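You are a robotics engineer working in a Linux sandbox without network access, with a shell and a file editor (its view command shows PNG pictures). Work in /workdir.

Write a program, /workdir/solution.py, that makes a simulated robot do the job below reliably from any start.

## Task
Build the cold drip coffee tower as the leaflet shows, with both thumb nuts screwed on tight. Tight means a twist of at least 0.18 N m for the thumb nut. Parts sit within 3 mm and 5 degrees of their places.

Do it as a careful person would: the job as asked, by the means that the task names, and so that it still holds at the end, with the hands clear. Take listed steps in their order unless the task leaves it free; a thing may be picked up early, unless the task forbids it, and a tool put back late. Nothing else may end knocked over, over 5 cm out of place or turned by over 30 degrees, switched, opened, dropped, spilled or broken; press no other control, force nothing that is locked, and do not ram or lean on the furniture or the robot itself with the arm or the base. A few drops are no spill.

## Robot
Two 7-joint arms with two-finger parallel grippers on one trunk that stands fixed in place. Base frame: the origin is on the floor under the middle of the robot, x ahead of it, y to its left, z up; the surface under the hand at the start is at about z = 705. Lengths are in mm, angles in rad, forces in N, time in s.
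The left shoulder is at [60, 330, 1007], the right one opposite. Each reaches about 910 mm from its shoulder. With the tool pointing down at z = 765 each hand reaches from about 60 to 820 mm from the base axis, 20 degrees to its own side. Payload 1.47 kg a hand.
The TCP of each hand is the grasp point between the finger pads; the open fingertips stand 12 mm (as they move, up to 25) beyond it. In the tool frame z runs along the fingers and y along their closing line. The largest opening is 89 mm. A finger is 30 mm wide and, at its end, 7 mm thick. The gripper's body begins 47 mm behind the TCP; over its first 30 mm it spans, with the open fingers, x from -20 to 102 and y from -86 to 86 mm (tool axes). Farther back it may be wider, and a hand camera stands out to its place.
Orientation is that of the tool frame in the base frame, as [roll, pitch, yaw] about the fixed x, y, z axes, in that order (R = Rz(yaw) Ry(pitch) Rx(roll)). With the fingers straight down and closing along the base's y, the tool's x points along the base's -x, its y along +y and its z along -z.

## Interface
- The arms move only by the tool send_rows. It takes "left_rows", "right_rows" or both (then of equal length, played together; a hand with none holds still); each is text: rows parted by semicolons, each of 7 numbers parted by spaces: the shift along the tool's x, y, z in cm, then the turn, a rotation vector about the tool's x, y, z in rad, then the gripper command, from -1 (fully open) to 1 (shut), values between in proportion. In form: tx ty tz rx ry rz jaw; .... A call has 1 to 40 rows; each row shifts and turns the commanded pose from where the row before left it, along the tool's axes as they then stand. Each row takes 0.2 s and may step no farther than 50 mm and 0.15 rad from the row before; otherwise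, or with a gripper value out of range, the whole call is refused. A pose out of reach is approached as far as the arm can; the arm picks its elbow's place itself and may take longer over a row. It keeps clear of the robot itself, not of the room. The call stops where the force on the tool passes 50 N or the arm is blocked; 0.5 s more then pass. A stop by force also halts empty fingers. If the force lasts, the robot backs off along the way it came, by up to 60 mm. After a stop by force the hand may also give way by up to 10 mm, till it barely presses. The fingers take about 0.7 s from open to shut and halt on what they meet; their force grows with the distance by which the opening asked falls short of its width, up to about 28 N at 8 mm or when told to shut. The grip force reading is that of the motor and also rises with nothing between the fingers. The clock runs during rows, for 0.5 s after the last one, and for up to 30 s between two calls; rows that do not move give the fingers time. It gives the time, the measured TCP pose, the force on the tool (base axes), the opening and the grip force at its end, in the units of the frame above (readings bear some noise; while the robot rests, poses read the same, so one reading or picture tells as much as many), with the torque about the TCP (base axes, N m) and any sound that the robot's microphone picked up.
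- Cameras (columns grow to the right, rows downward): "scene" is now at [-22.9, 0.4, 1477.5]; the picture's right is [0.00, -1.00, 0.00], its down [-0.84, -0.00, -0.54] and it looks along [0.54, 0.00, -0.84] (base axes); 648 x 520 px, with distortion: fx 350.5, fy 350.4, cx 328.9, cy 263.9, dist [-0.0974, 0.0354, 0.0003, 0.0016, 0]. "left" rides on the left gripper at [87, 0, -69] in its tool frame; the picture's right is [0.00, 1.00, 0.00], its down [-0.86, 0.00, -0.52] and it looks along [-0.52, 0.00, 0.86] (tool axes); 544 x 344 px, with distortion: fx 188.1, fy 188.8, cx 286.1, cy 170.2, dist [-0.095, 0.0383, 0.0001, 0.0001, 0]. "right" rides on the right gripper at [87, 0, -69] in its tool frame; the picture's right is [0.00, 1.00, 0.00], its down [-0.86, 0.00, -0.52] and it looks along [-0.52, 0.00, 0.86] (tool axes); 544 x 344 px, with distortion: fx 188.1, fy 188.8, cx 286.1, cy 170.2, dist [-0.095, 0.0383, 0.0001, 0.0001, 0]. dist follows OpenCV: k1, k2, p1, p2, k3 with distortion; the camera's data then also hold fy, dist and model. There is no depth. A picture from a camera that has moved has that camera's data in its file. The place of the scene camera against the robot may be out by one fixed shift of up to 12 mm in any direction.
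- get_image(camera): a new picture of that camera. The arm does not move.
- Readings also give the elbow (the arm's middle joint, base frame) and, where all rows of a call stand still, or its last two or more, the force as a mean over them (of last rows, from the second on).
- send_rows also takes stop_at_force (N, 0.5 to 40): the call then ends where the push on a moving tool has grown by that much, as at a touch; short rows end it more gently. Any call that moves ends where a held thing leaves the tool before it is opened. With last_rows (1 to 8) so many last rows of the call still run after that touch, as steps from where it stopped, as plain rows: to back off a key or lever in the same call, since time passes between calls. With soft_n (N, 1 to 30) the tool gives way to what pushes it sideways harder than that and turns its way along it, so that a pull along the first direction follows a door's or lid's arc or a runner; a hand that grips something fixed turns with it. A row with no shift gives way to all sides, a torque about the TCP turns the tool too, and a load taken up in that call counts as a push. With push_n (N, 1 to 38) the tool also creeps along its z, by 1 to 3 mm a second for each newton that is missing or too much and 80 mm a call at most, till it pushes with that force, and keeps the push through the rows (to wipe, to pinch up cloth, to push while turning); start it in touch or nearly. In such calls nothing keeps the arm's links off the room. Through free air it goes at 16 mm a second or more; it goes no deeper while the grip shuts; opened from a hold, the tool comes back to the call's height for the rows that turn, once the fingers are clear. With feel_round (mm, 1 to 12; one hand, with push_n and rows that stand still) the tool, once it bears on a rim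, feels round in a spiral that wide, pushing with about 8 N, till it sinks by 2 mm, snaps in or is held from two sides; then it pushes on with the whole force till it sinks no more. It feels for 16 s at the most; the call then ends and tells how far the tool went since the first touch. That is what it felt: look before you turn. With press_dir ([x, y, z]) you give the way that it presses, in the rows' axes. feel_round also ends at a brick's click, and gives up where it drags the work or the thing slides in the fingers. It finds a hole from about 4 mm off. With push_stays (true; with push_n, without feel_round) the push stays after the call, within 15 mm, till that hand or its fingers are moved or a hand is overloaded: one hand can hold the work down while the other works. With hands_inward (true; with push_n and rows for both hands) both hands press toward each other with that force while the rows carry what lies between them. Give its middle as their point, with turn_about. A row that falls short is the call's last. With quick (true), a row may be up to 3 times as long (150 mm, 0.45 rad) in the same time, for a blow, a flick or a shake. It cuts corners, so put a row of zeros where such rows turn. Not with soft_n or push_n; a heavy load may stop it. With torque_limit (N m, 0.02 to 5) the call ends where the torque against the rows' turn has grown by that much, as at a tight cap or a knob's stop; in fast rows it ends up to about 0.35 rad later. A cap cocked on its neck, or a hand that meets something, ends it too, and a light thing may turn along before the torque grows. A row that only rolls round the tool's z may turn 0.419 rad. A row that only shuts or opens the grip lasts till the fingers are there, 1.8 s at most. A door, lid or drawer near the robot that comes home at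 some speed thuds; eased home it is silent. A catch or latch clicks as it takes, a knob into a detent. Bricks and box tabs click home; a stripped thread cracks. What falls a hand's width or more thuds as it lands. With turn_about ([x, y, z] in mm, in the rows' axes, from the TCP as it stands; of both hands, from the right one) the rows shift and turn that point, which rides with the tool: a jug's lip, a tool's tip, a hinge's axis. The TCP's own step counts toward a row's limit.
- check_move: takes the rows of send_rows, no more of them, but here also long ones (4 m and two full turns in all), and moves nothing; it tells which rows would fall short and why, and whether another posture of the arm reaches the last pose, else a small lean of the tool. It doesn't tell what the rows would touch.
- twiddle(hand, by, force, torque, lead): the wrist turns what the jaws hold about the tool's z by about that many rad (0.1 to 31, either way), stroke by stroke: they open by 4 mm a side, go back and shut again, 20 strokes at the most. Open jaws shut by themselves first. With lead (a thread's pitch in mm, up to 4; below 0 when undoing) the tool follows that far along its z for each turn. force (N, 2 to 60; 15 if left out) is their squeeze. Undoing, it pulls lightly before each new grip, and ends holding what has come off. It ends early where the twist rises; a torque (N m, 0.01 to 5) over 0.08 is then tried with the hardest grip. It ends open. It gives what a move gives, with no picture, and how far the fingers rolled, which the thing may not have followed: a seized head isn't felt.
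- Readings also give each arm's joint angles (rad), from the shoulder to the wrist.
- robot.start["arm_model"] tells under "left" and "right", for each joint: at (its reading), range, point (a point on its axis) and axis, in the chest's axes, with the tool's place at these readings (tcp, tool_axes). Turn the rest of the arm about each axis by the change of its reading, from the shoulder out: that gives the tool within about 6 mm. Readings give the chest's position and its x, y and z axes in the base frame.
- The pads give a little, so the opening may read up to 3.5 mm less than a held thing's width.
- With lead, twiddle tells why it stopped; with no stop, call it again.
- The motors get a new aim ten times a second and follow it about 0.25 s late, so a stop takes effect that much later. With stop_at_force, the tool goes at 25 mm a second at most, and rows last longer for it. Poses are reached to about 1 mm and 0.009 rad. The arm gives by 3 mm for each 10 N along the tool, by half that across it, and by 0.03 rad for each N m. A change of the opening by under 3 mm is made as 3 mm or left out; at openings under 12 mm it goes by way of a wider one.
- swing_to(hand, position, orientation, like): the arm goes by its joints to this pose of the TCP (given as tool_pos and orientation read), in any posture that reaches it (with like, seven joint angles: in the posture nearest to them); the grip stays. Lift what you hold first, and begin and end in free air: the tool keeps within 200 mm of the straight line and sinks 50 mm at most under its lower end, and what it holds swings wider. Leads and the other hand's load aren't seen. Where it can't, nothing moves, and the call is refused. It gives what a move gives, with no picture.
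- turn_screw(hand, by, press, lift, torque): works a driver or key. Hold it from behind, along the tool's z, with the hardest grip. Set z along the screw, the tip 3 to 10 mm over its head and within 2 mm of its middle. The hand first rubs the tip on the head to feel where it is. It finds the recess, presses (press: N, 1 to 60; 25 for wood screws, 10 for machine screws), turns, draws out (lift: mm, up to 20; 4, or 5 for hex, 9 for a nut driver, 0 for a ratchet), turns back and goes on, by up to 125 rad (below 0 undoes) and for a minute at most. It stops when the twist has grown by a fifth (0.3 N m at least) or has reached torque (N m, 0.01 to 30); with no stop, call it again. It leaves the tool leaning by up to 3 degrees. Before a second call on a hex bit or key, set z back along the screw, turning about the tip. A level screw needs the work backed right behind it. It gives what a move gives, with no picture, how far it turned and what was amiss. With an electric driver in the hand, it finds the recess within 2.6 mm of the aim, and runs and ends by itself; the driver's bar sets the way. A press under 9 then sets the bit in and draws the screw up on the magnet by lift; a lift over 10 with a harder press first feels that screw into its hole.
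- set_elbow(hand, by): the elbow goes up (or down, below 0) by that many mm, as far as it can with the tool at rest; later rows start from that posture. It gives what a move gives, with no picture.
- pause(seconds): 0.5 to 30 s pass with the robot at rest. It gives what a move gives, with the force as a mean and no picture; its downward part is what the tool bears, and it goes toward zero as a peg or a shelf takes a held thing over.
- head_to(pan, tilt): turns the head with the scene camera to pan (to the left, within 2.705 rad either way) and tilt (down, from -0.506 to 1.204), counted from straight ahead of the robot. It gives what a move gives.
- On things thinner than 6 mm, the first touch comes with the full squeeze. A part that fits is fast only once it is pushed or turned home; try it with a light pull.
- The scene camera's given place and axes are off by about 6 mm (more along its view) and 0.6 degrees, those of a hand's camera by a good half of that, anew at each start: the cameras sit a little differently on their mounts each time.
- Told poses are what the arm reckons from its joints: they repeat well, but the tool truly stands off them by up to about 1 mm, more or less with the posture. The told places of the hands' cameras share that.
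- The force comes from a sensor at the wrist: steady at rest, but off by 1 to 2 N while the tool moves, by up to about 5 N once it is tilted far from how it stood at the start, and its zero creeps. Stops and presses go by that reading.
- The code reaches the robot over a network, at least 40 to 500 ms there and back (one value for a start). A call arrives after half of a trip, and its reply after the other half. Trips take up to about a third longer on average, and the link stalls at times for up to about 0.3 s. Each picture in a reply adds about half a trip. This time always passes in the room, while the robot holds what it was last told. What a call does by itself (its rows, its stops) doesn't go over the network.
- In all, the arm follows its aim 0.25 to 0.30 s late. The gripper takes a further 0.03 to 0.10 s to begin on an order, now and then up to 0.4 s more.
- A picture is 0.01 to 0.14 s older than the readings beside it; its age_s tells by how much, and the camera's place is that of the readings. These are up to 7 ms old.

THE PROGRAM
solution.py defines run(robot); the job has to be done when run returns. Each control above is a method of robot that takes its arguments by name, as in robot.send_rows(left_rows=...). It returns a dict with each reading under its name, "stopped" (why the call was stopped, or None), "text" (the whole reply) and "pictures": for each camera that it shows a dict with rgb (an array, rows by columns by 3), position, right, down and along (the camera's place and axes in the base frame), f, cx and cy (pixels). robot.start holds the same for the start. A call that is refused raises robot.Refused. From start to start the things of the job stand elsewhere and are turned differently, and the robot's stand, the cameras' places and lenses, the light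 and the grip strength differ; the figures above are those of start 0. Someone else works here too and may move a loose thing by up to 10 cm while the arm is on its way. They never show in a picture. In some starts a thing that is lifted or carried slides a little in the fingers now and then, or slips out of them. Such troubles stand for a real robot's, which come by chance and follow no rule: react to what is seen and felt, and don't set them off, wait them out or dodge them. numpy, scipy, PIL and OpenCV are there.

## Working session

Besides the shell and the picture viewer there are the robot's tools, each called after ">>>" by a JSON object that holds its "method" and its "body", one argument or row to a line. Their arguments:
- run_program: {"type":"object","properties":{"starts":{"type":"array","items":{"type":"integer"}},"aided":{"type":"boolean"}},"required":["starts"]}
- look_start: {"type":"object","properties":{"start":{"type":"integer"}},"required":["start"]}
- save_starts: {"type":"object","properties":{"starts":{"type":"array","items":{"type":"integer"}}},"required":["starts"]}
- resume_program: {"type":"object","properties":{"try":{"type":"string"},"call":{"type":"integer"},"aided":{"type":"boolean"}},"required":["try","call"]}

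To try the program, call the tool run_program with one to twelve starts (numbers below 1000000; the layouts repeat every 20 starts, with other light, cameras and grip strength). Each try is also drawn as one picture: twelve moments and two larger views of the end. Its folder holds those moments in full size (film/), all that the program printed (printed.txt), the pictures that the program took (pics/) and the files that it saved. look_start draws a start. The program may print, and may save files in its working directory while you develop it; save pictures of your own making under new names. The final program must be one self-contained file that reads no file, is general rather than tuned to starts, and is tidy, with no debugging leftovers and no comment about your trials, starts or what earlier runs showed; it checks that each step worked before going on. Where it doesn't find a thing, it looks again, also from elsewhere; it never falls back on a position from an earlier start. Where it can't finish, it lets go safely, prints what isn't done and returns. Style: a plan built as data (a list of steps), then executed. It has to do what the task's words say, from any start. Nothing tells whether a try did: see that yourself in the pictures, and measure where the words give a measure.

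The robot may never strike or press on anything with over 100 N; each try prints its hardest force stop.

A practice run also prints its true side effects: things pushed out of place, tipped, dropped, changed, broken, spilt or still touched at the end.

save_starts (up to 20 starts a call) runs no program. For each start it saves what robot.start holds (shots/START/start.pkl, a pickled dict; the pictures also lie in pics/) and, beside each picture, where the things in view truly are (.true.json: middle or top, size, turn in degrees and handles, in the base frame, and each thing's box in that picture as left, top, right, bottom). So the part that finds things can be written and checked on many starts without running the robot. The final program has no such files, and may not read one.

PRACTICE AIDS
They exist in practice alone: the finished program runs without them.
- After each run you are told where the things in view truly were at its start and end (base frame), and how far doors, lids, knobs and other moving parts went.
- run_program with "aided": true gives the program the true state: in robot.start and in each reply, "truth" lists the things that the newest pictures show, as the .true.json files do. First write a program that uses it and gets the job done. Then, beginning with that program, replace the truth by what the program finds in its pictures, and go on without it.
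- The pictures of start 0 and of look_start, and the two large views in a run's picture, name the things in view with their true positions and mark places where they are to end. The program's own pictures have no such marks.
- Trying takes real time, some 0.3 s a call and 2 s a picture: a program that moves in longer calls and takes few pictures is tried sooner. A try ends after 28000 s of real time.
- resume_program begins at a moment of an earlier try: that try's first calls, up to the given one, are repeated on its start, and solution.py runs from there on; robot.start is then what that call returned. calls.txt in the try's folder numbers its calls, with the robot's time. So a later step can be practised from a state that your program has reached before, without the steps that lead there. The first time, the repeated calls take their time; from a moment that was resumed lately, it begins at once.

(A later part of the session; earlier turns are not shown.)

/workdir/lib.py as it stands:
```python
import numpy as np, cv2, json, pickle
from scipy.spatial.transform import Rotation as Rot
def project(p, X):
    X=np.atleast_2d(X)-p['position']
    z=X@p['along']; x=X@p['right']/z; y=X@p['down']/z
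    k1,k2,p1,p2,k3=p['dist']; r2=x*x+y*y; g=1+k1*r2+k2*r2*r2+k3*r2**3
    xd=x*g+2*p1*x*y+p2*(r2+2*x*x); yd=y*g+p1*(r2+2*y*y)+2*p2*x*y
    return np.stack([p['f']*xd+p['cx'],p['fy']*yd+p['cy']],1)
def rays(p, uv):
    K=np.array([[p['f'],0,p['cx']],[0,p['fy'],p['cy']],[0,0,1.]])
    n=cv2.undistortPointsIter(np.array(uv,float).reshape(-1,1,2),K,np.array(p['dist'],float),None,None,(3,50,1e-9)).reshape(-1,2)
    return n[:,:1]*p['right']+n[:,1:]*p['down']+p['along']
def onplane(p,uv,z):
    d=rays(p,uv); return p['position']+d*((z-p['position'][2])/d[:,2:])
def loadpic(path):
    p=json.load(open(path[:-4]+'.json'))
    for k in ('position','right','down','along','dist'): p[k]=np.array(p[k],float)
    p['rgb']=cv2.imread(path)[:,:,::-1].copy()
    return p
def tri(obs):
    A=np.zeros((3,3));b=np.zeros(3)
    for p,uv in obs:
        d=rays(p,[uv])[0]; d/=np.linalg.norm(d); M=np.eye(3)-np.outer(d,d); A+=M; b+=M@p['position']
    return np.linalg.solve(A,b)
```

View /workdir/tmp/b.png

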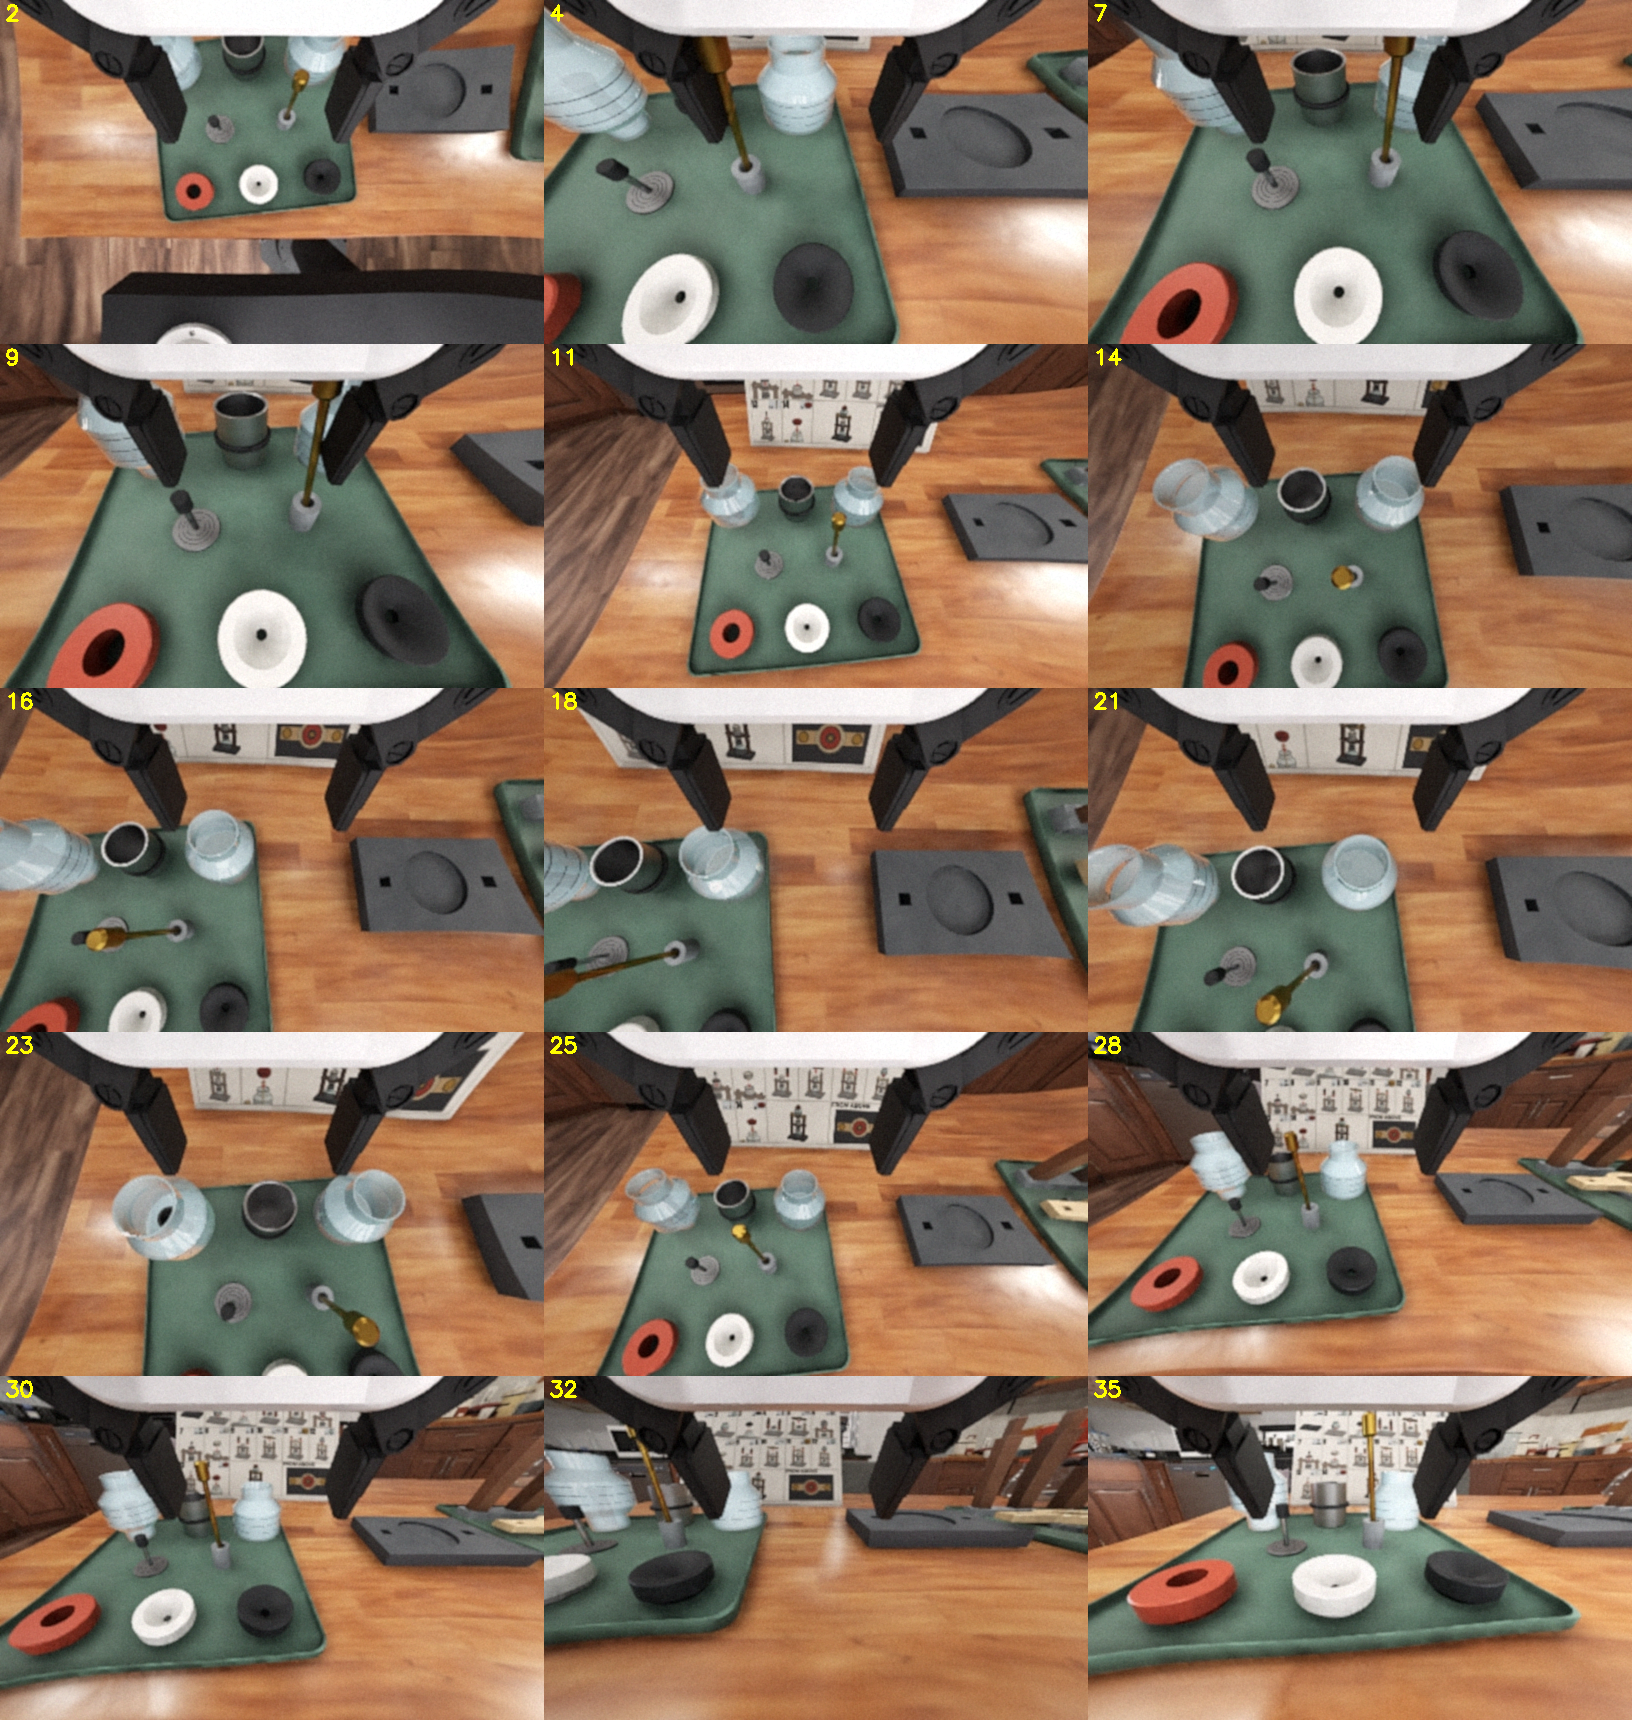

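View /workdir/tmp/a.png

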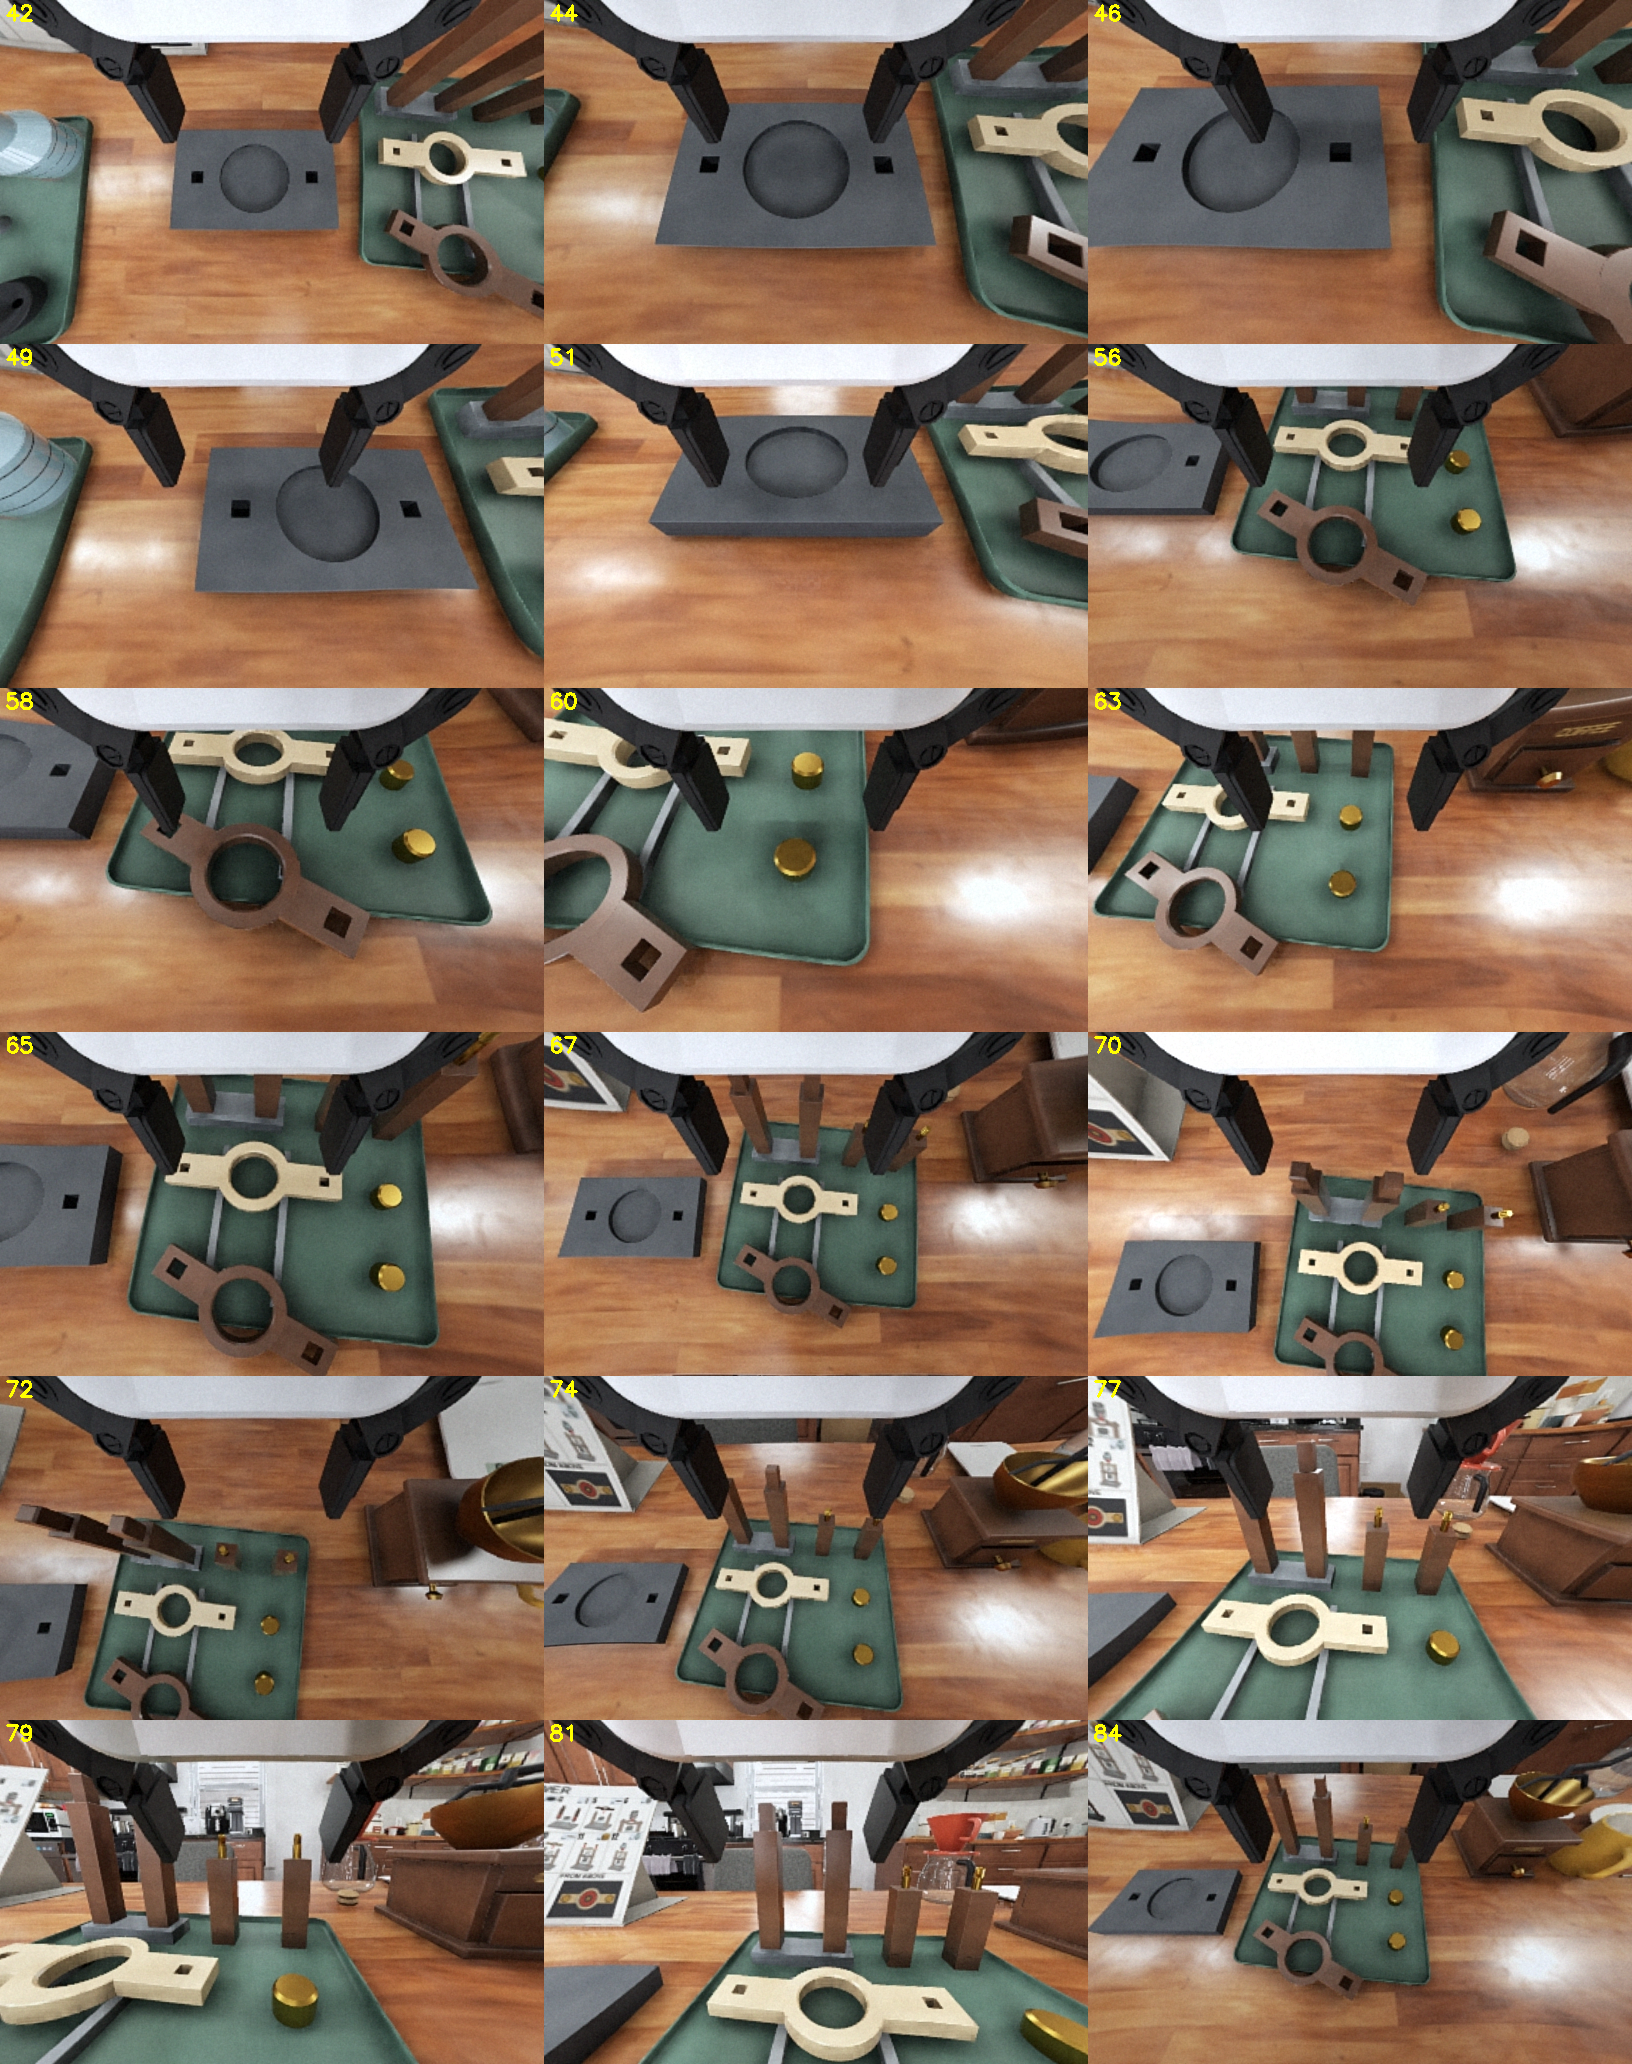

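```bash
cd /workdir; cat >> lib.py <<'E'
import glob
def pic(run,i):
    return loadpic(glob.glob(f'/workdir/runs/{run}_*/pics/{int(i):03d}_*.png')[0])
def ortho(p,o,u,v,ur,vr,s=5,grid=10,gain=1.0):
    """plane through o, picture right = u, picture up = v"""
    o,u,v=[np.array(a,float) for a in (o,u,v)]
    U,V=np.meshgrid(np.arange(ur[0],ur[1],1/s),np.arange(vr[1],vr[0],-1/s))
    uv=project(p,o+U.reshape(-1,1)*u+V.reshape(-1,1)*v).astype(np.float32)
    im=cv2.remap(p['rgb'],uv[:,0].reshape(U.shape),uv[:,1].reshape(U.shape),cv2.INTER_CUBIC)[:,:,::-1].copy()
    im=np.clip(255*(im/255.)**(1/gain),0,255).astype(np.uint8)
    if grid:
        for a in np.arange(np.ceil(ur[0]/grid)*grid,ur[1],grid):
            x=int(round((a-ur[0])*s)); cv2.putText(im,str(int(a)),(x-8,10),0,0.35,(0,255,255),1)
            for b in np.arange(np.ceil(vr[0]/grid)*grid,vr[1],grid):
                y=int(round((vr[1]-b)*s)); cv2.drawMarker(im,(x,y),(0,255,0),cv2.MARKER_CROSS,5,1)
        for b in np.arange(np.ceil(vr[0]/grid)*grid,vr[1],grid):
            cv2.putText(im,str(int(b)),(0,int((vr[1]-b)*s)+4),0,0.35,(0,255,255),1)
    return im
def stack(rows,name='/workdir/tmp/a.png'):
    out=[]
    for r in rows:
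        h=max(i.shape[0] for i in r)
        out.append(np.hstack([cv2.copyMakeBorder(i,0,h-i.shape[0]+2,0,2,cv2.BORDER_CONSTANT) for i in r]))
    w=max(i.shape[1] for i in out)
    cv2.imwrite(name,np.vstack([cv2.copyMakeBorder(i,0,0,0,w-i.shape[1],cv2.BORDER_CONSTANT) for i in out]))
def dirs(deg):
    a=np.radians(deg); return np.array([np.cos(a),np.sin(a),0]),np.array([-np.sin(a),np.cos(a),0])
E
python3 - <<'E'
from lib import *
a=ortho(pic('004',44),[462,-40,729],*dirs(-90),(-110,110),(-70,70),5,gain=1.5)
b=ortho(pic('004',58),[364,-285,729],*dirs(-120),(-110,110),(-45,45),5,gain=1.3)
c=ortho(pic('004',65),[489,-295,729],*dirs(-96),(-110,110),(-45,45),5,gain=0.7)
stack([[a],[b],[c]])
u,v=dirs(-96)
a=ortho(pic('004',81),np.array([575,-240,705])-12*v,u,[0,0,1],(-30,100),(0,180),5,gain=1.5)
b=ortho(pic('004',79),np.array([560,-379,705])-12*v,u,[0,0,1],(-30,100),(0,130),5,gain=1.5)
stack([[a,b]],'tmp/b.png')
E
```

```text
(no output)
```

View /workdir/tmp/a.png

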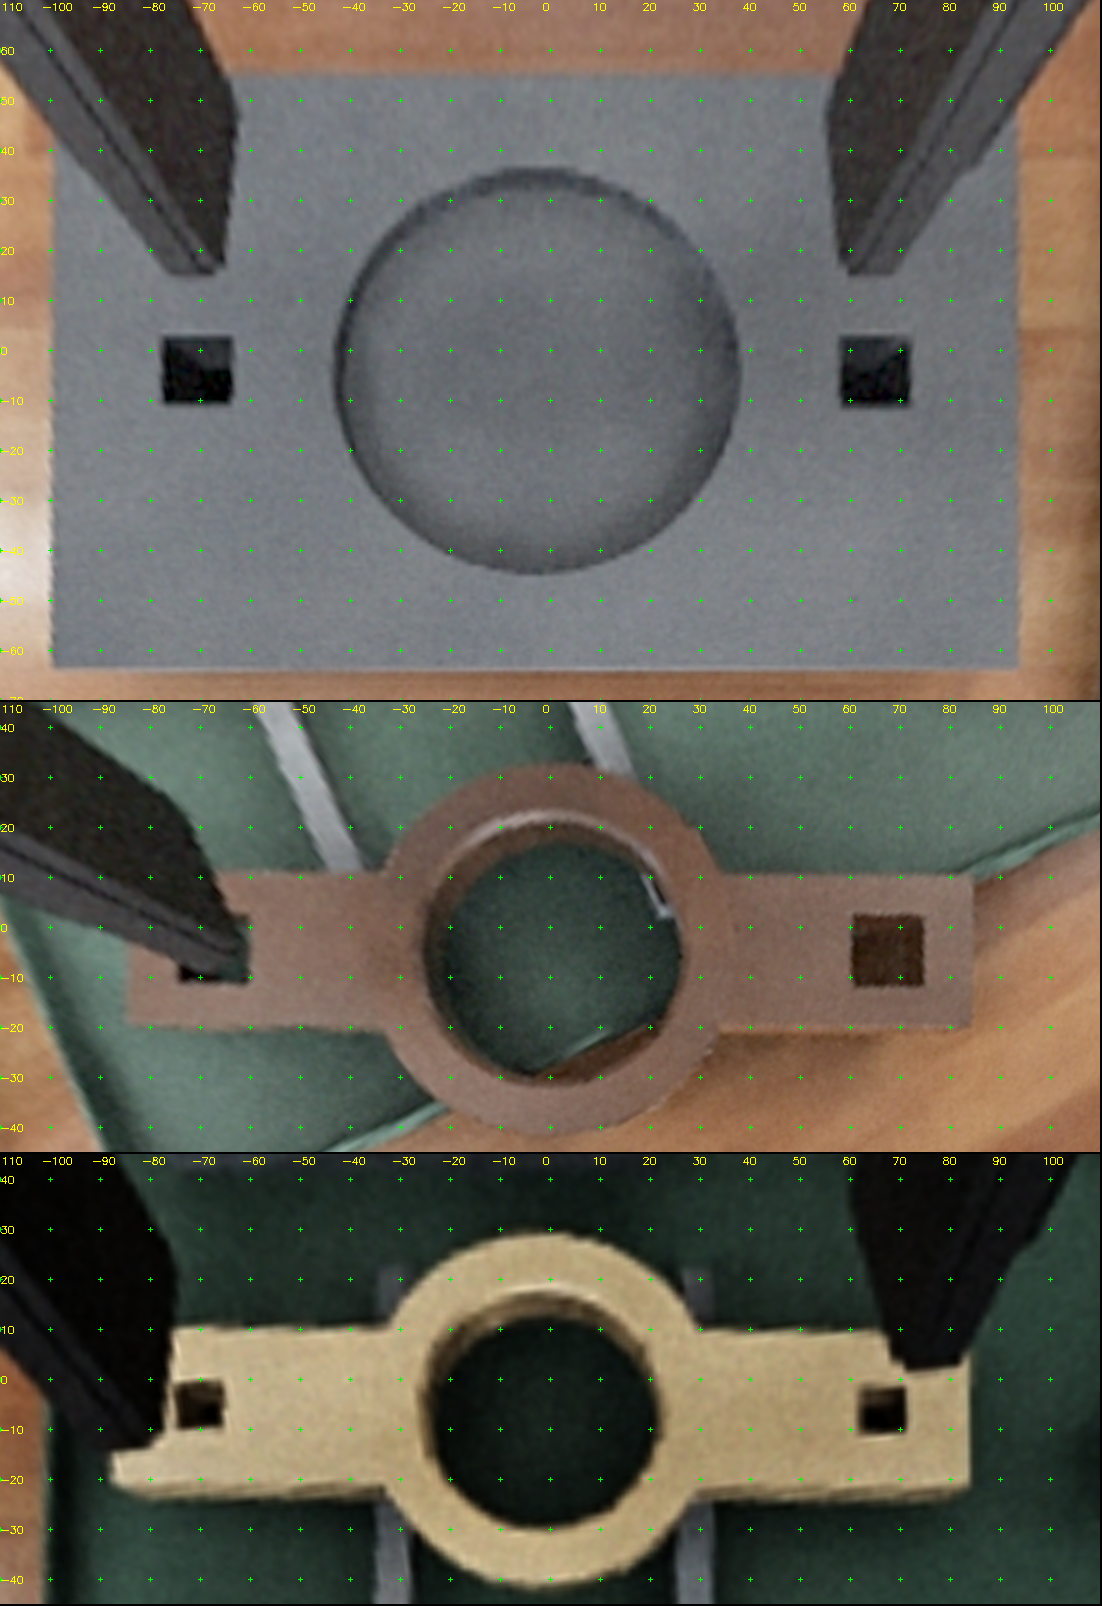

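View /workdir/tmp/b.png

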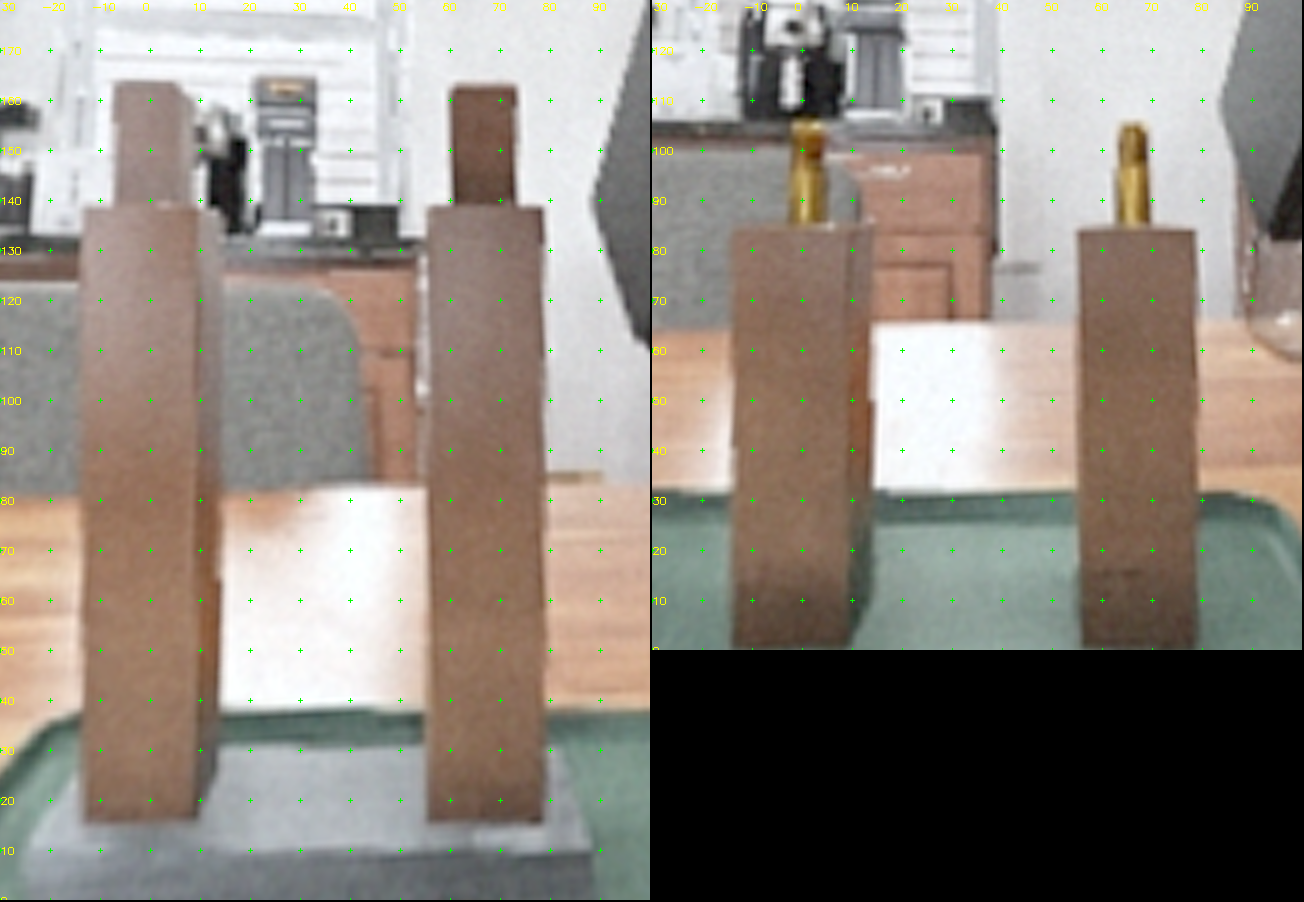

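```bash
cd /workdir; grep stopped runs/004_start0/printed.txt | cut -c150-; python3 - <<'E'
import pickle,numpy as np
from lib import *
for i in range(20):
    s=pickle.load(open(f'shots/{i}/start.pkl','rb'))
    t=json.load(open(f'shots/{i}/pics/000_scene.true.json'))['things']
    b=t[0]; c=np.array(b['centre']); u,v=dirs(b['yaw'])
    cs=[x for x in t if x['name']=='cup shelf'][0]
    sc=s['pictures']['scene']
    print(i,s['chest position'],b['foot_top_z'],'dL',int(np.hypot(*(c[:2]-[60,330]))),'dR',int(np.hypot(*((c-70*u)[:2]-[60,-330]))),'cs',cs['tilt'],cs['foot_top_z'],np.round(s['left_joint angles'],1),np.round(s['right_joint angles'],1),s['left_tool_pos'],s['right_tool_pos'],sc['f'],s['pictures']['left']['f'],s['pictures']['right']['f'],s['pictures']['left']['rgb'].shape)
E
```

```text
d): the force on the tool passed its limit at 50 N (the readings are from after the stop); the commanded pose is now the measured one 3.8
0 [0.1, -0.2, 1007.1] [705.0, 729.0] dL 546 dR 539 cs 0 [717.0, 729.0] [ 1.4 -0.4 -1.   2.2 -0.3  1.2 -2.6] [ 1.5 -0.3 -0.9  2.  -0.2  1.3 -2.5] [456.8, 202.4, 987.0] [440.4, -140.4, 1033.4] 350.5 188.1 188.1 (344, 544, 3)
1 [-0.1, 0.1, 1007.1] [705.0, 729.0] dL 501 dR 585 cs 0 [717.0, 729.0] [ 1.1 -0.6 -0.6  2.2 -0.3  1.4 -2.6] [ 0.5 -0.1  0.1  2.   0.   1.3 -2.6] [395.7, 240.0, 1059.5] [452.1, -102.0, 1024.7] 300.6 188.1 188.1 (344, 544, 3)
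2 [-0.1, -0.0, 1007.1] [705.0, 729.0] dL 542 dR 617 cs 6 [704.0, 737.0] [ 1.8 -0.6 -1.3  2.1 -0.6  1.3 -2.4] [ 1.5 -0.3 -0.9  2.  -0.3  1.3 -2.5] [488.9, 214.1, 974.6] [437.4, -151.2, 1042.4] 328.4 188.1 188.1 (344, 544, 3)
3 [-0.0, 0.1, 1007.0] [705.0, 729.0] dL 637 dR 492 cs 11 [705.0, 732.0] [ 0.2  0.2  0.3  1.9 -0.1  1.1 -2.7] [ 1.3 -0.8 -0.7  2.2 -0.5  1.6 -2.4] [532.2, 112.4, 954.4] [380.8, -263.4, 1060.0] 283.3 188.1 188.1 (344, 544, 3)
4 [-0.1, 0.1, 1006.9] [705.0, 729.0] dL 651 dR 497 cs 11 [702.0, 744.0] [ 0.2  0.2  0.4  1.9 -0.1  1.1 -2.5] [ 1.3 -0.7 -0.8  2.2 -0.5  1.5 -2.4] [488.7, 47.9, 955.2] [393.9, -242.4, 1053.7] 317.1 188.1 188.1 (344, 544, 3)
5 [0.1, -0.0, 1007.0] [705.0, 729.0] dL 608 dR 442 cs 8 [703.0, 739.0] [ 0.5 -0.   0.1  2.   0.   1.1 -2.6] [ 1.  -0.8 -0.5  2.6 -0.4  1.3 -2.4] [455.4, 81.2, 978.4] [317.6, -229.8, 957.8] 338.5 188.1 188.1 (344, 544, 3)
6 [0.0, -0.0, 1007.2] [705.0, 729.0] dL 574 dR 496 cs 7 [706.0, 737.0] [ 0.1  0.2  0.4  1.7 -0.1  1.2 -2.6] [ 1.3 -0.8 -0.7  2.2 -0.5  1.6 -2.4] [533.4, 93.6, 1000.1] [379.6, -265.2, 1060.3] 350.8 188.1 188.1 (344, 544, 3)
7 [-0.0, 0.1, 1007.1] [705.0, 729.0] dL 517 dR 587 cs 0 [717.0, 729.0] [ 1.3 -0.3 -1.1  2.  -0.3  1.3 -2.8] [ 1.5 -0.2 -1.1  2.2 -0.2  1.1 -2.7] [501.1, 307.5, 1028.1] [475.9, -184.6, 949.8] 351.1 188.1 188.1 (344, 544, 3)
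8 [0.3, -0.2, 1007.1] [705.0, 729.0] dL 549 dR 482 cs 6 [705.0, 737.0] [ 0.5 -0.   0.1  2.   0.   1.1 -2.6] [ 2.  -0.7 -1.5  1.7 -0.7  1.5 -2.6] [453.0, 92.6, 982.8] [577.4, -307.8, 1015.7] 279.4 188.1 188.1 (344, 544, 3)
9 [-0.1, 0.1, 1007.1] [705.0, 729.0] dL 665 dR 603 cs 0 [705.0, 717.0] [ 0.7 -0.1 -0.2  1.9 -0.   1.3 -2.6] [ 1.6 -0.7 -1.1  2.2 -0.6  1.4 -2.3] [448.3, 115.2, 1052.2] [435.8, -222.8, 1001.8] 356.8 188.1 188.1 (344, 544, 3)
10 [0.0, -0.1, 1007.0] [705.0, 729.0] dL 613 dR 586 cs 0 [717.0, 729.0] [ 0.7 -0.3 -0.3  2.1 -0.1  1.3 -2.7] [ 1.4 -0.4 -0.9  2.1 -0.3  1.3 -2.4] [429.5, 173.0, 1050.9] [428.5, -174.6, 1033.9] 345.7 188.1 188.1 (344, 544, 3)
11 [-0.0, -0.1, 1007.1] [705.0, 729.0] dL 666 dR 591 cs 0 [717.0, 729.0] [ 0.7 -0.1 -0.2  2.  -0.   1.3 -2.6] [-1.6 -0.4  1.4  2.1  0.4  1.2  2.8] [447.2, 117.5, 1043.9] [512.7, -355.6, 971.6] 363.9 188.1 188.1 (344, 544, 3)
12 [0.2, -0.0, 1007.0] [705.0, 729.0] dL 671 dR 527 cs 0 [717.0, 729.0] [ 0.6 -0.1 -0.   1.9 -0.   1.3 -2.6] [ 1.3 -0.6 -1.   2.2 -0.5  1.3 -2.7] [449.8, 109.4, 1054.4] [458.0, -337.5, 996.7] 312.1 188.1 188.1 (344, 544, 3)
13 [0.0, -0.1, 1007.1] [705.0, 729.0] dL 660 dR 587 cs 0 [717.0, 729.0] [-0.5  0.5  0.9  1.6 -0.4  1.3 -2.7] [ 1.1 -0.5 -0.8  2.1 -0.4  1.4 -2.7] [620.1, 203.9, 961.5] [442.5, -295.6, 1046.4] 277.7 188.1 188.1 (344, 544, 3)
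14 [0.1, 0.0, 1007.0] [705.0, 729.0] dL 618 dR 535 cs 0 [717.0, 729.0] [ 0.3 -0.   0.1  2.   0.   1.2 -2.7] [ 1.4 -0.5 -0.8  2.1 -0.4  1.4 -2.4] [482.5, 122.8, 998.1] [420.5, -193.7, 1050.0] 278.8 188.1 188.1 (344, 544, 3)
15 [0.0, 0.1, 1007.1] [705.0, 729.0] dL 601 dR 670 cs 0 [717.0, 729.0] [ 1.7 -0.4 -1.3  2.1 -0.4  1.2 -2.5] [ 1.5 -0.4 -0.9  2.  -0.3  1.4 -2.4] [491.3, 209.2, 969.6] [435.0, -158.7, 1045.8] 306.7 188.1 188.1 (344, 544, 3)
16 [0.1, -0.1, 1006.9] [705.0, 729.0] dL 565 dR 505 cs 13 [699.0, 734.0] [ 0.5 -0.1  0.1  2.   0.   1.2 -2.6] [ 1.3 -0.7 -0.7  2.2 -0.5  1.5 -2.4] [453.2, 94.3, 1017.6] [391.3, -247.5, 1060.5] 286.5 188.1 188.1 (344, 544, 3)
17 [0.1, -0.1, 1007.1] [705.0, 729.0] dL 567 dR 664 cs 15 [702.0, 739.0] [-1.  -0.5  0.8  2.3  0.4  1.2  2.8] [ 0.5 -0.   0.1  1.9  0.   1.3 -2.6] [441.8, 349.0, 990.5] [458.1, -66.6, 1031.0] 345.1 188.1 188.1 (344, 544, 3)
18 [-0.1, 0.0, 1007.0] [705.0, 729.0] dL 495 dR 561 cs 9 [702.0, 740.0] [ 1.3 -0.5 -1.1  2.3 -0.5  1.2 -2.7] [ 1.5 -0.3 -0.9  2.1 -0.3  1.2 -2.5] [463.7, 296.1, 955.9] [436.6, -154.4, 1001.3] 329.2 188.1 188.1 (344, 544, 3)
19 [0.0, 0.1, 1006.9] [705.0, 729.0] dL 534 dR 594 cs 0 [717.0, 729.0] [ 1.5 -0.6 -1.1  2.2 -0.5  1.2 -2.5] [ 1.4 -0.4 -0.9  2.1 -0.3  1.3 -2.5] [462.4, 267.3, 962.6] [435.8, -156.6, 1029.8] 276.3 188.1 188.1 (344, 544, 3)
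```

```bash
cd /workdir; cat > dev_motion.py <<'E'
import numpy as np, pickle, time
from scipy.spatial.transform import Rotation as Rot
def rotz(a): return Rot.from_euler('z',a).as_matrix()
def tool_frame(az,pitch=0.):
    """camera side faces azimuth az; fingers lean by pitch toward az"""
    return rotz(az)@Rot.from_euler('y',-pitch).as_matrix()@np.diag([1.,-1,-1])
class Arm:
    def __init__(s,robot,side):
        s.robot=robot;s.side=side;s.r=robot.start;s.jaw=-1;s.log=[]
        m=robot.start['arm_model'][side]; s.m={k:np.array(v,float) for k,v in m.items()}
        s.chest=np.array(robot.start['chest position'])
    @property
    def p(s): return np.array(s.r[s.side+'_tool_pos'],float)
    @property
    def R(s): return Rot.from_euler('xyz',s.r[s.side+'_orientation']).as_matrix()
    @property
    def q(s): return np.array(s.r[s.side+'_joint angles'])
    def fk(s,q):
        R=np.eye(3);t=np.zeros(3);ax=[];pt=[]
        for a,c,d in zip(s.m['axis'],s.m['point'],q-s.m['at']):
            ax.append(R@a);pt.append(R@c+t+s.chest)
            Q=Rot.from_rotvec(a*d).as_matrix(); t=t+R@(c-Q@c); R=R@Q
        return R@s.m['tcp']+t+s.chest,R@s.m['tool_axes'].T,np.array(ax),np.array(pt)
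    def ik(s,p,R):
        sh=s.m['point'][0]+s.chest
        az=np.arctan2(p[1]-sh[1],p[0]-sh[0])
        q=np.array([az*s.m['axis'][0][2],0.2,0,1.8,0,1.2,0])
        for i in range(100):
            P,Q,ax,pt=s.fk(q)
            e=np.r_[p-P,300*Rot.from_matrix(R@Q.T).as_rotvec()]
            J=np.vstack([np.cross(ax,P-pt).T,300*ax.T]); J[:,2]=0
            d=J.T@np.linalg.solve(J@J.T+100*np.eye(6),e)
            q=q+d/max(1,np.abs(d).max()/0.3)
            if np.abs(e).max()<0.1: return q
        return None
    def send(s,rows,**k):
        s.r=s.robot.send_rows(**{s.side+'_rows':';'.join(' '.join(f'{v:.5f}' for v in r) for r in rows)},**k)
        if s.r['stopped']: print('STOP',s.r['stopped'])
        return s.r
    def go(s,p,R=None,step=45,rest=2,**k):
        p0,R0=s.p,s.R; p=np.array(p,float); R=R0 if R is None else R
        rv=Rot.from_matrix(R0.T@R).as_rotvec()
        n=int(max(1,np.ceil(np.linalg.norm(p-p0)/step),np.ceil(np.linalg.norm(rv)/0.14)))
        rows=[];Q=R0
        for i in range(n):
            rows.append([*(Q.T@(p-p0)/n/10),*(rv/n),s.jaw]); Q=Q@Rot.from_rotvec(rv/n).as_matrix()
        s.send(rows+[[0]*6+[s.jaw]]*rest,**k)
        s.show('go',p,R)
    def show(s,t,p=None,R=None):
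        e='' if p is None else f"err {np.round(s.p-p,1)} {np.round(1000*Rot.from_matrix(s.R@R.T).as_rotvec())}"
        print(t,s.side,s.p,e,'q',np.round(s.q,2),'F',s.r[s.side+'_wrist_force'],'gap',s.r[s.side+'_finger_gap'],s.r[s.side+'_grip_force'],'t',s.r['clock'])
    def swing(s,p,R):
        p=np.array(p,float);q=s.ik(p,R); print('ik',np.round(q,2))
        s.r=s.robot.swing_to(hand=s.side,position=list(p),orientation=list(Rot.from_matrix(R).as_euler('xyz')),like=list(q))
        s.show('swing',p,R)
    def grip(s,gap):
        s.jaw=1-2*gap/89; s.send([[0]*6+[s.jaw]]+[[0]*6+[s.jaw]]*2); s.show(f'grip {gap}')
    def pic(s,tag='',other=None):
        r=s.robot.get_image(camera=s.side); s.log.append(dict(tag=tag,pic=r['pictures'][s.side],p=s.p,R=s.R,gap=s.r[s.side+'_finger_gap'],r=(other or s).r,truth=r.get('truth')))
E
cat dev_motion.py - > solution.py <<'E'
def run(robot):
    L,R=Arm(robot,'left'),Arm(robot,'right'); D=np.radians
    L.swing([400,330,1080],tool_frame(0)); R.swing([400,-330,1080],tool_frame(0))
    # small moves
    T=tool_frame(0); p=np.array([440,-60,900.])
    for i in range(4): R.go(p,T)
    for d in ([0.3,0,0],[0.3,0,0],[0,0.3,0],[0,-0.3,0],[-0.6,0,0],[0,0,-10],[0,0,-10],[0,0,20]):
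        p=p+d; R.go(p,T)
    B=np.array([462,-40,729.])
    def view(A,at,az,pitch,dist,tag='base'):
        T=tool_frame(D(az),D(pitch)); d=np.array([-0.35,0,0.937])
        A.go(at-T@(d*dist+[87,0,-69]),T); A.pic(tag)
    for a in [(0,0,190),(0,20,260),(0,35,190),(60,20,230),(110,0,240),(50,0,230),(0,0,300),(-50,0,280),(-90,0,240),(-90,0,190),(0,0,240)]: view(R,B,*a)
    R.go([400,-330,1080],tool_frame(0))
    for a in [(0,0,300),(0,0,190),(0,20,260),(0,35,190),(-60,20,230),(-110,0,240),(-50,0,230),(0,0,300),(50,0,280),(90,0,240),(90,0,190),(0,0,240)]: view(L,B,*a)
    # look at the left gripper with the right camera
    L.go([450,100,1000],tool_frame(D(-90)))
    T=tool_frame(D(90),D(90)); 
    R.go([450,-300,1000],tool_frame(D(90),D(45)))
    T=tool_frame(D(90),D(115))
    R.go([450,-200,1000],T)
    for g in (89,60,40,24,12,0): L.grip(g); R.pic('grip',L)
    L.grip(89); L.go([450,50,1000],tool_frame(D(0))); R.pic('grip',L); L.grip(24); R.pic('grip',L)
    L.go([450,50,930],tool_frame(D(0))); R.pic('grip',L)
    pickle.dump((L.log,R.log),open('log.pkl','wb'))
E
```

```text
(no output)
```

>>> {"method": "run_program", "body": {
  "starts": [0],
  "aided": true
}}

```text
start 0: the program ran to its end; ended at 113 s after 83 calls; force stops 0; side effects: none; picture: runs/005_start0/film.png
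truly, at the start (base frame, mm): tower base middle [462.0, -40.0, 717.0], turned -90.0 degrees; long post middle [575.0, -240.0, 792.0], turned -96.0 degrees; short post middle [560.0, -379.0, 762.0], turned -96.0 degrees; long post middle [568.0, -309.0, 792.0], turned -96.0 degrees; short post middle [552.0, -448.0, 762.0], turned -96.0 degrees; drip jug middle [513.0, 155.0, 749.0], turned -84.0 degrees; jug funnel middle [330.0, 142.0, 719.0], turned -84.0 degrees; cup shelf middle [364.0, -285.0, 723.0], turned 60.0 degrees; grounds cup middle [506.0, 257.0, 741.0], turned -84.0 degrees; sieve disc middle [404.0, 296.0, 734.0], turned -84.0 degrees; cup lid middle [320.0, 237.0, 719.0], turned -84.0 degrees; flask shelf middle [489.0, -295.0, 723.0], turned -96.0 degrees; water flask middle [491.0, 358.0, 761.0], turned -84.0 degrees; valve needle middle [417.0, 198.0, 775.0], turned -84.0 degrees; flask lid middle [310.0, 331.0, 719.0], turned -84.0 degrees; thumb nut middle [388.0, -425.0, 718.0], turned -96.0 degrees
truly, at the end (base frame, mm): tower base middle [462.0, -40.0, 717.0], turned -90.0 degrees; long post middle [575.0, -240.0, 792.0], turned -96.0 degrees; short post middle [560.0, -379.0, 762.0], turned -96.0 degrees; long post middle [568.0, -309.0, 792.0], turned -96.0 degrees; short post middle [552.0, -448.0, 762.0], turned -96.0 degrees; drip jug middle [513.0, 155.0, 749.0], turned -84.0 degrees; jug funnel middle [330.0, 142.0, 719.0], turned -84.0 degrees; cup shelf middle [364.0, -285.0, 723.0], turned 60.0 degrees; grounds cup middle [506.0, 257.0, 741.0], turned -84.0 degrees; sieve disc middle [404.0, 296.0, 734.0], turned -84.0 degrees; cup lid middle [320.0, 237.0, 719.0], turned -84.0 degrees; flask shelf middle [489.0, -295.0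, 723.0], turned -96.0 degrees; water flask middle [491.0, 358.0, 761.0], turned -84.0 degrees; valve needle middle [417.0, 198.0, 775.0], turned -84.0 degrees; flask lid middle [310.0, 331.0, 719.0], turned -84.0 degrees; thumb nut middle [388.0, -425.0, 718.0], turned -96.0 degrees
.0, 0.3] gap 88.9 0.1 t 70.5
go left [480.1 -39.2 941.7] err [0.1 0.8 0.6] [-4.  0. -4.] q [ 0.33  0.35  0.46  1.71 -0.16  1.12  0.83] F [-0.2, 0.2, 0.2] gap 88.9 0.0 t 73.2
go left [468.9 -31.  922.1] err [-0.2  0.6 -0.3] [-4. -1.  3.] q [ 0.42  0.3   0.33  1.8  -0.11  1.05  1.68] F [-0.3, 0.0, 0.2] gap 88.9 0.0 t 75.8
go left [462.2 -44.  884.4] err [ 0.2 -1.  -0.5] [ 0.  2. -6.] q [ 0.54  0.35  0.24  1.84 -0.1   0.96  2.38] F [-0.3, 0.0, 0.3] gap 88.9 0.2 t 78.1
go left [461.8 -60.  838.3] err [-0.2  0.5  0.3] [ 4. -4.  5.] q [ 0.54  0.46  0.26  1.83 -0.15  0.87  2.45] F [-0.1, 0.0, 0.2] gap 88.9 0.2 t 79.8
go left [459.3 -40.7 884.9] err [ 0.3 -0.7  0. ] [-0.  0.  0.] q [ 0.29  0.37  0.51  1.86 -0.22  0.97  0.9 ] F [-0.2, 0.1, 0.2] gap 88.9 0.0 t 83.4
go left [ 450.2  100.4 1000.5] err [0.2 0.4 0.5] [-2. -2. -0.] q [-0.02 -0.09  0.53  2.03  0.05  1.19 -1.08] F [-0.3, 0.0, -0.3] gap 88.9 0.0 t 87.1
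go right [ 450.1 -300.5  999.7] err [ 0.1 -0.5 -0.3] [-2.  3.  1.] q [ 1.19 -0.8  -1.27  2.28  0.03  1.13 -1.56] F [-0.5, -0.4, 0.1] gap 88.9 0.1 t 90.8
go right [ 450.1 -199.7 1000.3] err [0.1 0.3 0.3] [ 1. -1. -1.] q [ 1.49 -1.65 -1.78  2.42  0.42  0.92 -2.05] F [-0.4, -0.3, -0.1] gap 88.9 0.1 t 93.6
grip 89 left [ 450.2  100.2 1000.4]  q [-0.02 -0.09  0.53  2.03  0.05  1.19 -1.08] F [-0.1, 0.1, 0.1] gap 88.9 0.1 t 94.9
grip 60 left [ 450.2  100.2 1000.5]  q [-0.02 -0.09  0.53  2.03  0.05  1.19 -1.08] F [-0.2, 0.2, 0.1] gap 60.0 0.1 t 96.5
grip 40 left [ 450.2  100.2 1000.5]  q [-0.02 -0.09  0.53  2.03  0.05  1.19 -1.08] F [-0.1, 0.2, 0.2] gap 39.9 0.0 t 98.6
grip 24 left [ 450.2  100.2 1000.5]  q [-0.02 -0.09  0.53  2.03  0.05  1.19 -1.08] F [-0.2, 0.2, 0.1] gap 23.9 0.0 t 100.2
grip 12 left [ 450.2  100.2 1000.4]  q [-0.02 -0.09  0.53  2.03  0.05  1.19 -1.08] F [-0.2, 0.1, 0.2] gap 12.2 0.1 t 102.0
grip 0 left [ 450.2  100.2 1000.5]  q [-0.02 -0.09  0.53  2.03  0.05  1.19 -1.08] F [-0.2, 0.1, 0.2] gap 0.0 22.9 t 103.7
grip 89 left [ 450.2  100.2 1000.4]  q [-0.02 -0.09  0.53  2.03  0.05  1.19 -1.08] F [-0.2, 0.1, 0.2] gap 88.9 0.0 t 105.7
go left [ 449.8   50.  1000.4] err [-0.2  0.   0.4] [ 0.  2. -2.] q [ 0.02  0.02  0.61  1.93 -0.01  1.2   0.63] F [-0.5, 0.2, 0.1] gap 88.9 0.0 t 109.2
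grip 24 left [ 449.9   50.  1000.5]  q [ 0.02  0.02  0.61  1.93 -0.01  1.2   0.63] F [-0.4, 0.2, 0.1] gap 23.6 0.1 t 111.3
go left [449.8  50.6 929.5] err [-0.2  0.6 -0.5] [ 0.  2. -2.] q [ 0.04  0.09  0.6   2.07 -0.06  1.    0.66] F [0.0, -0.1, 0.1] gap 23.6 0.0 t 112.9
```

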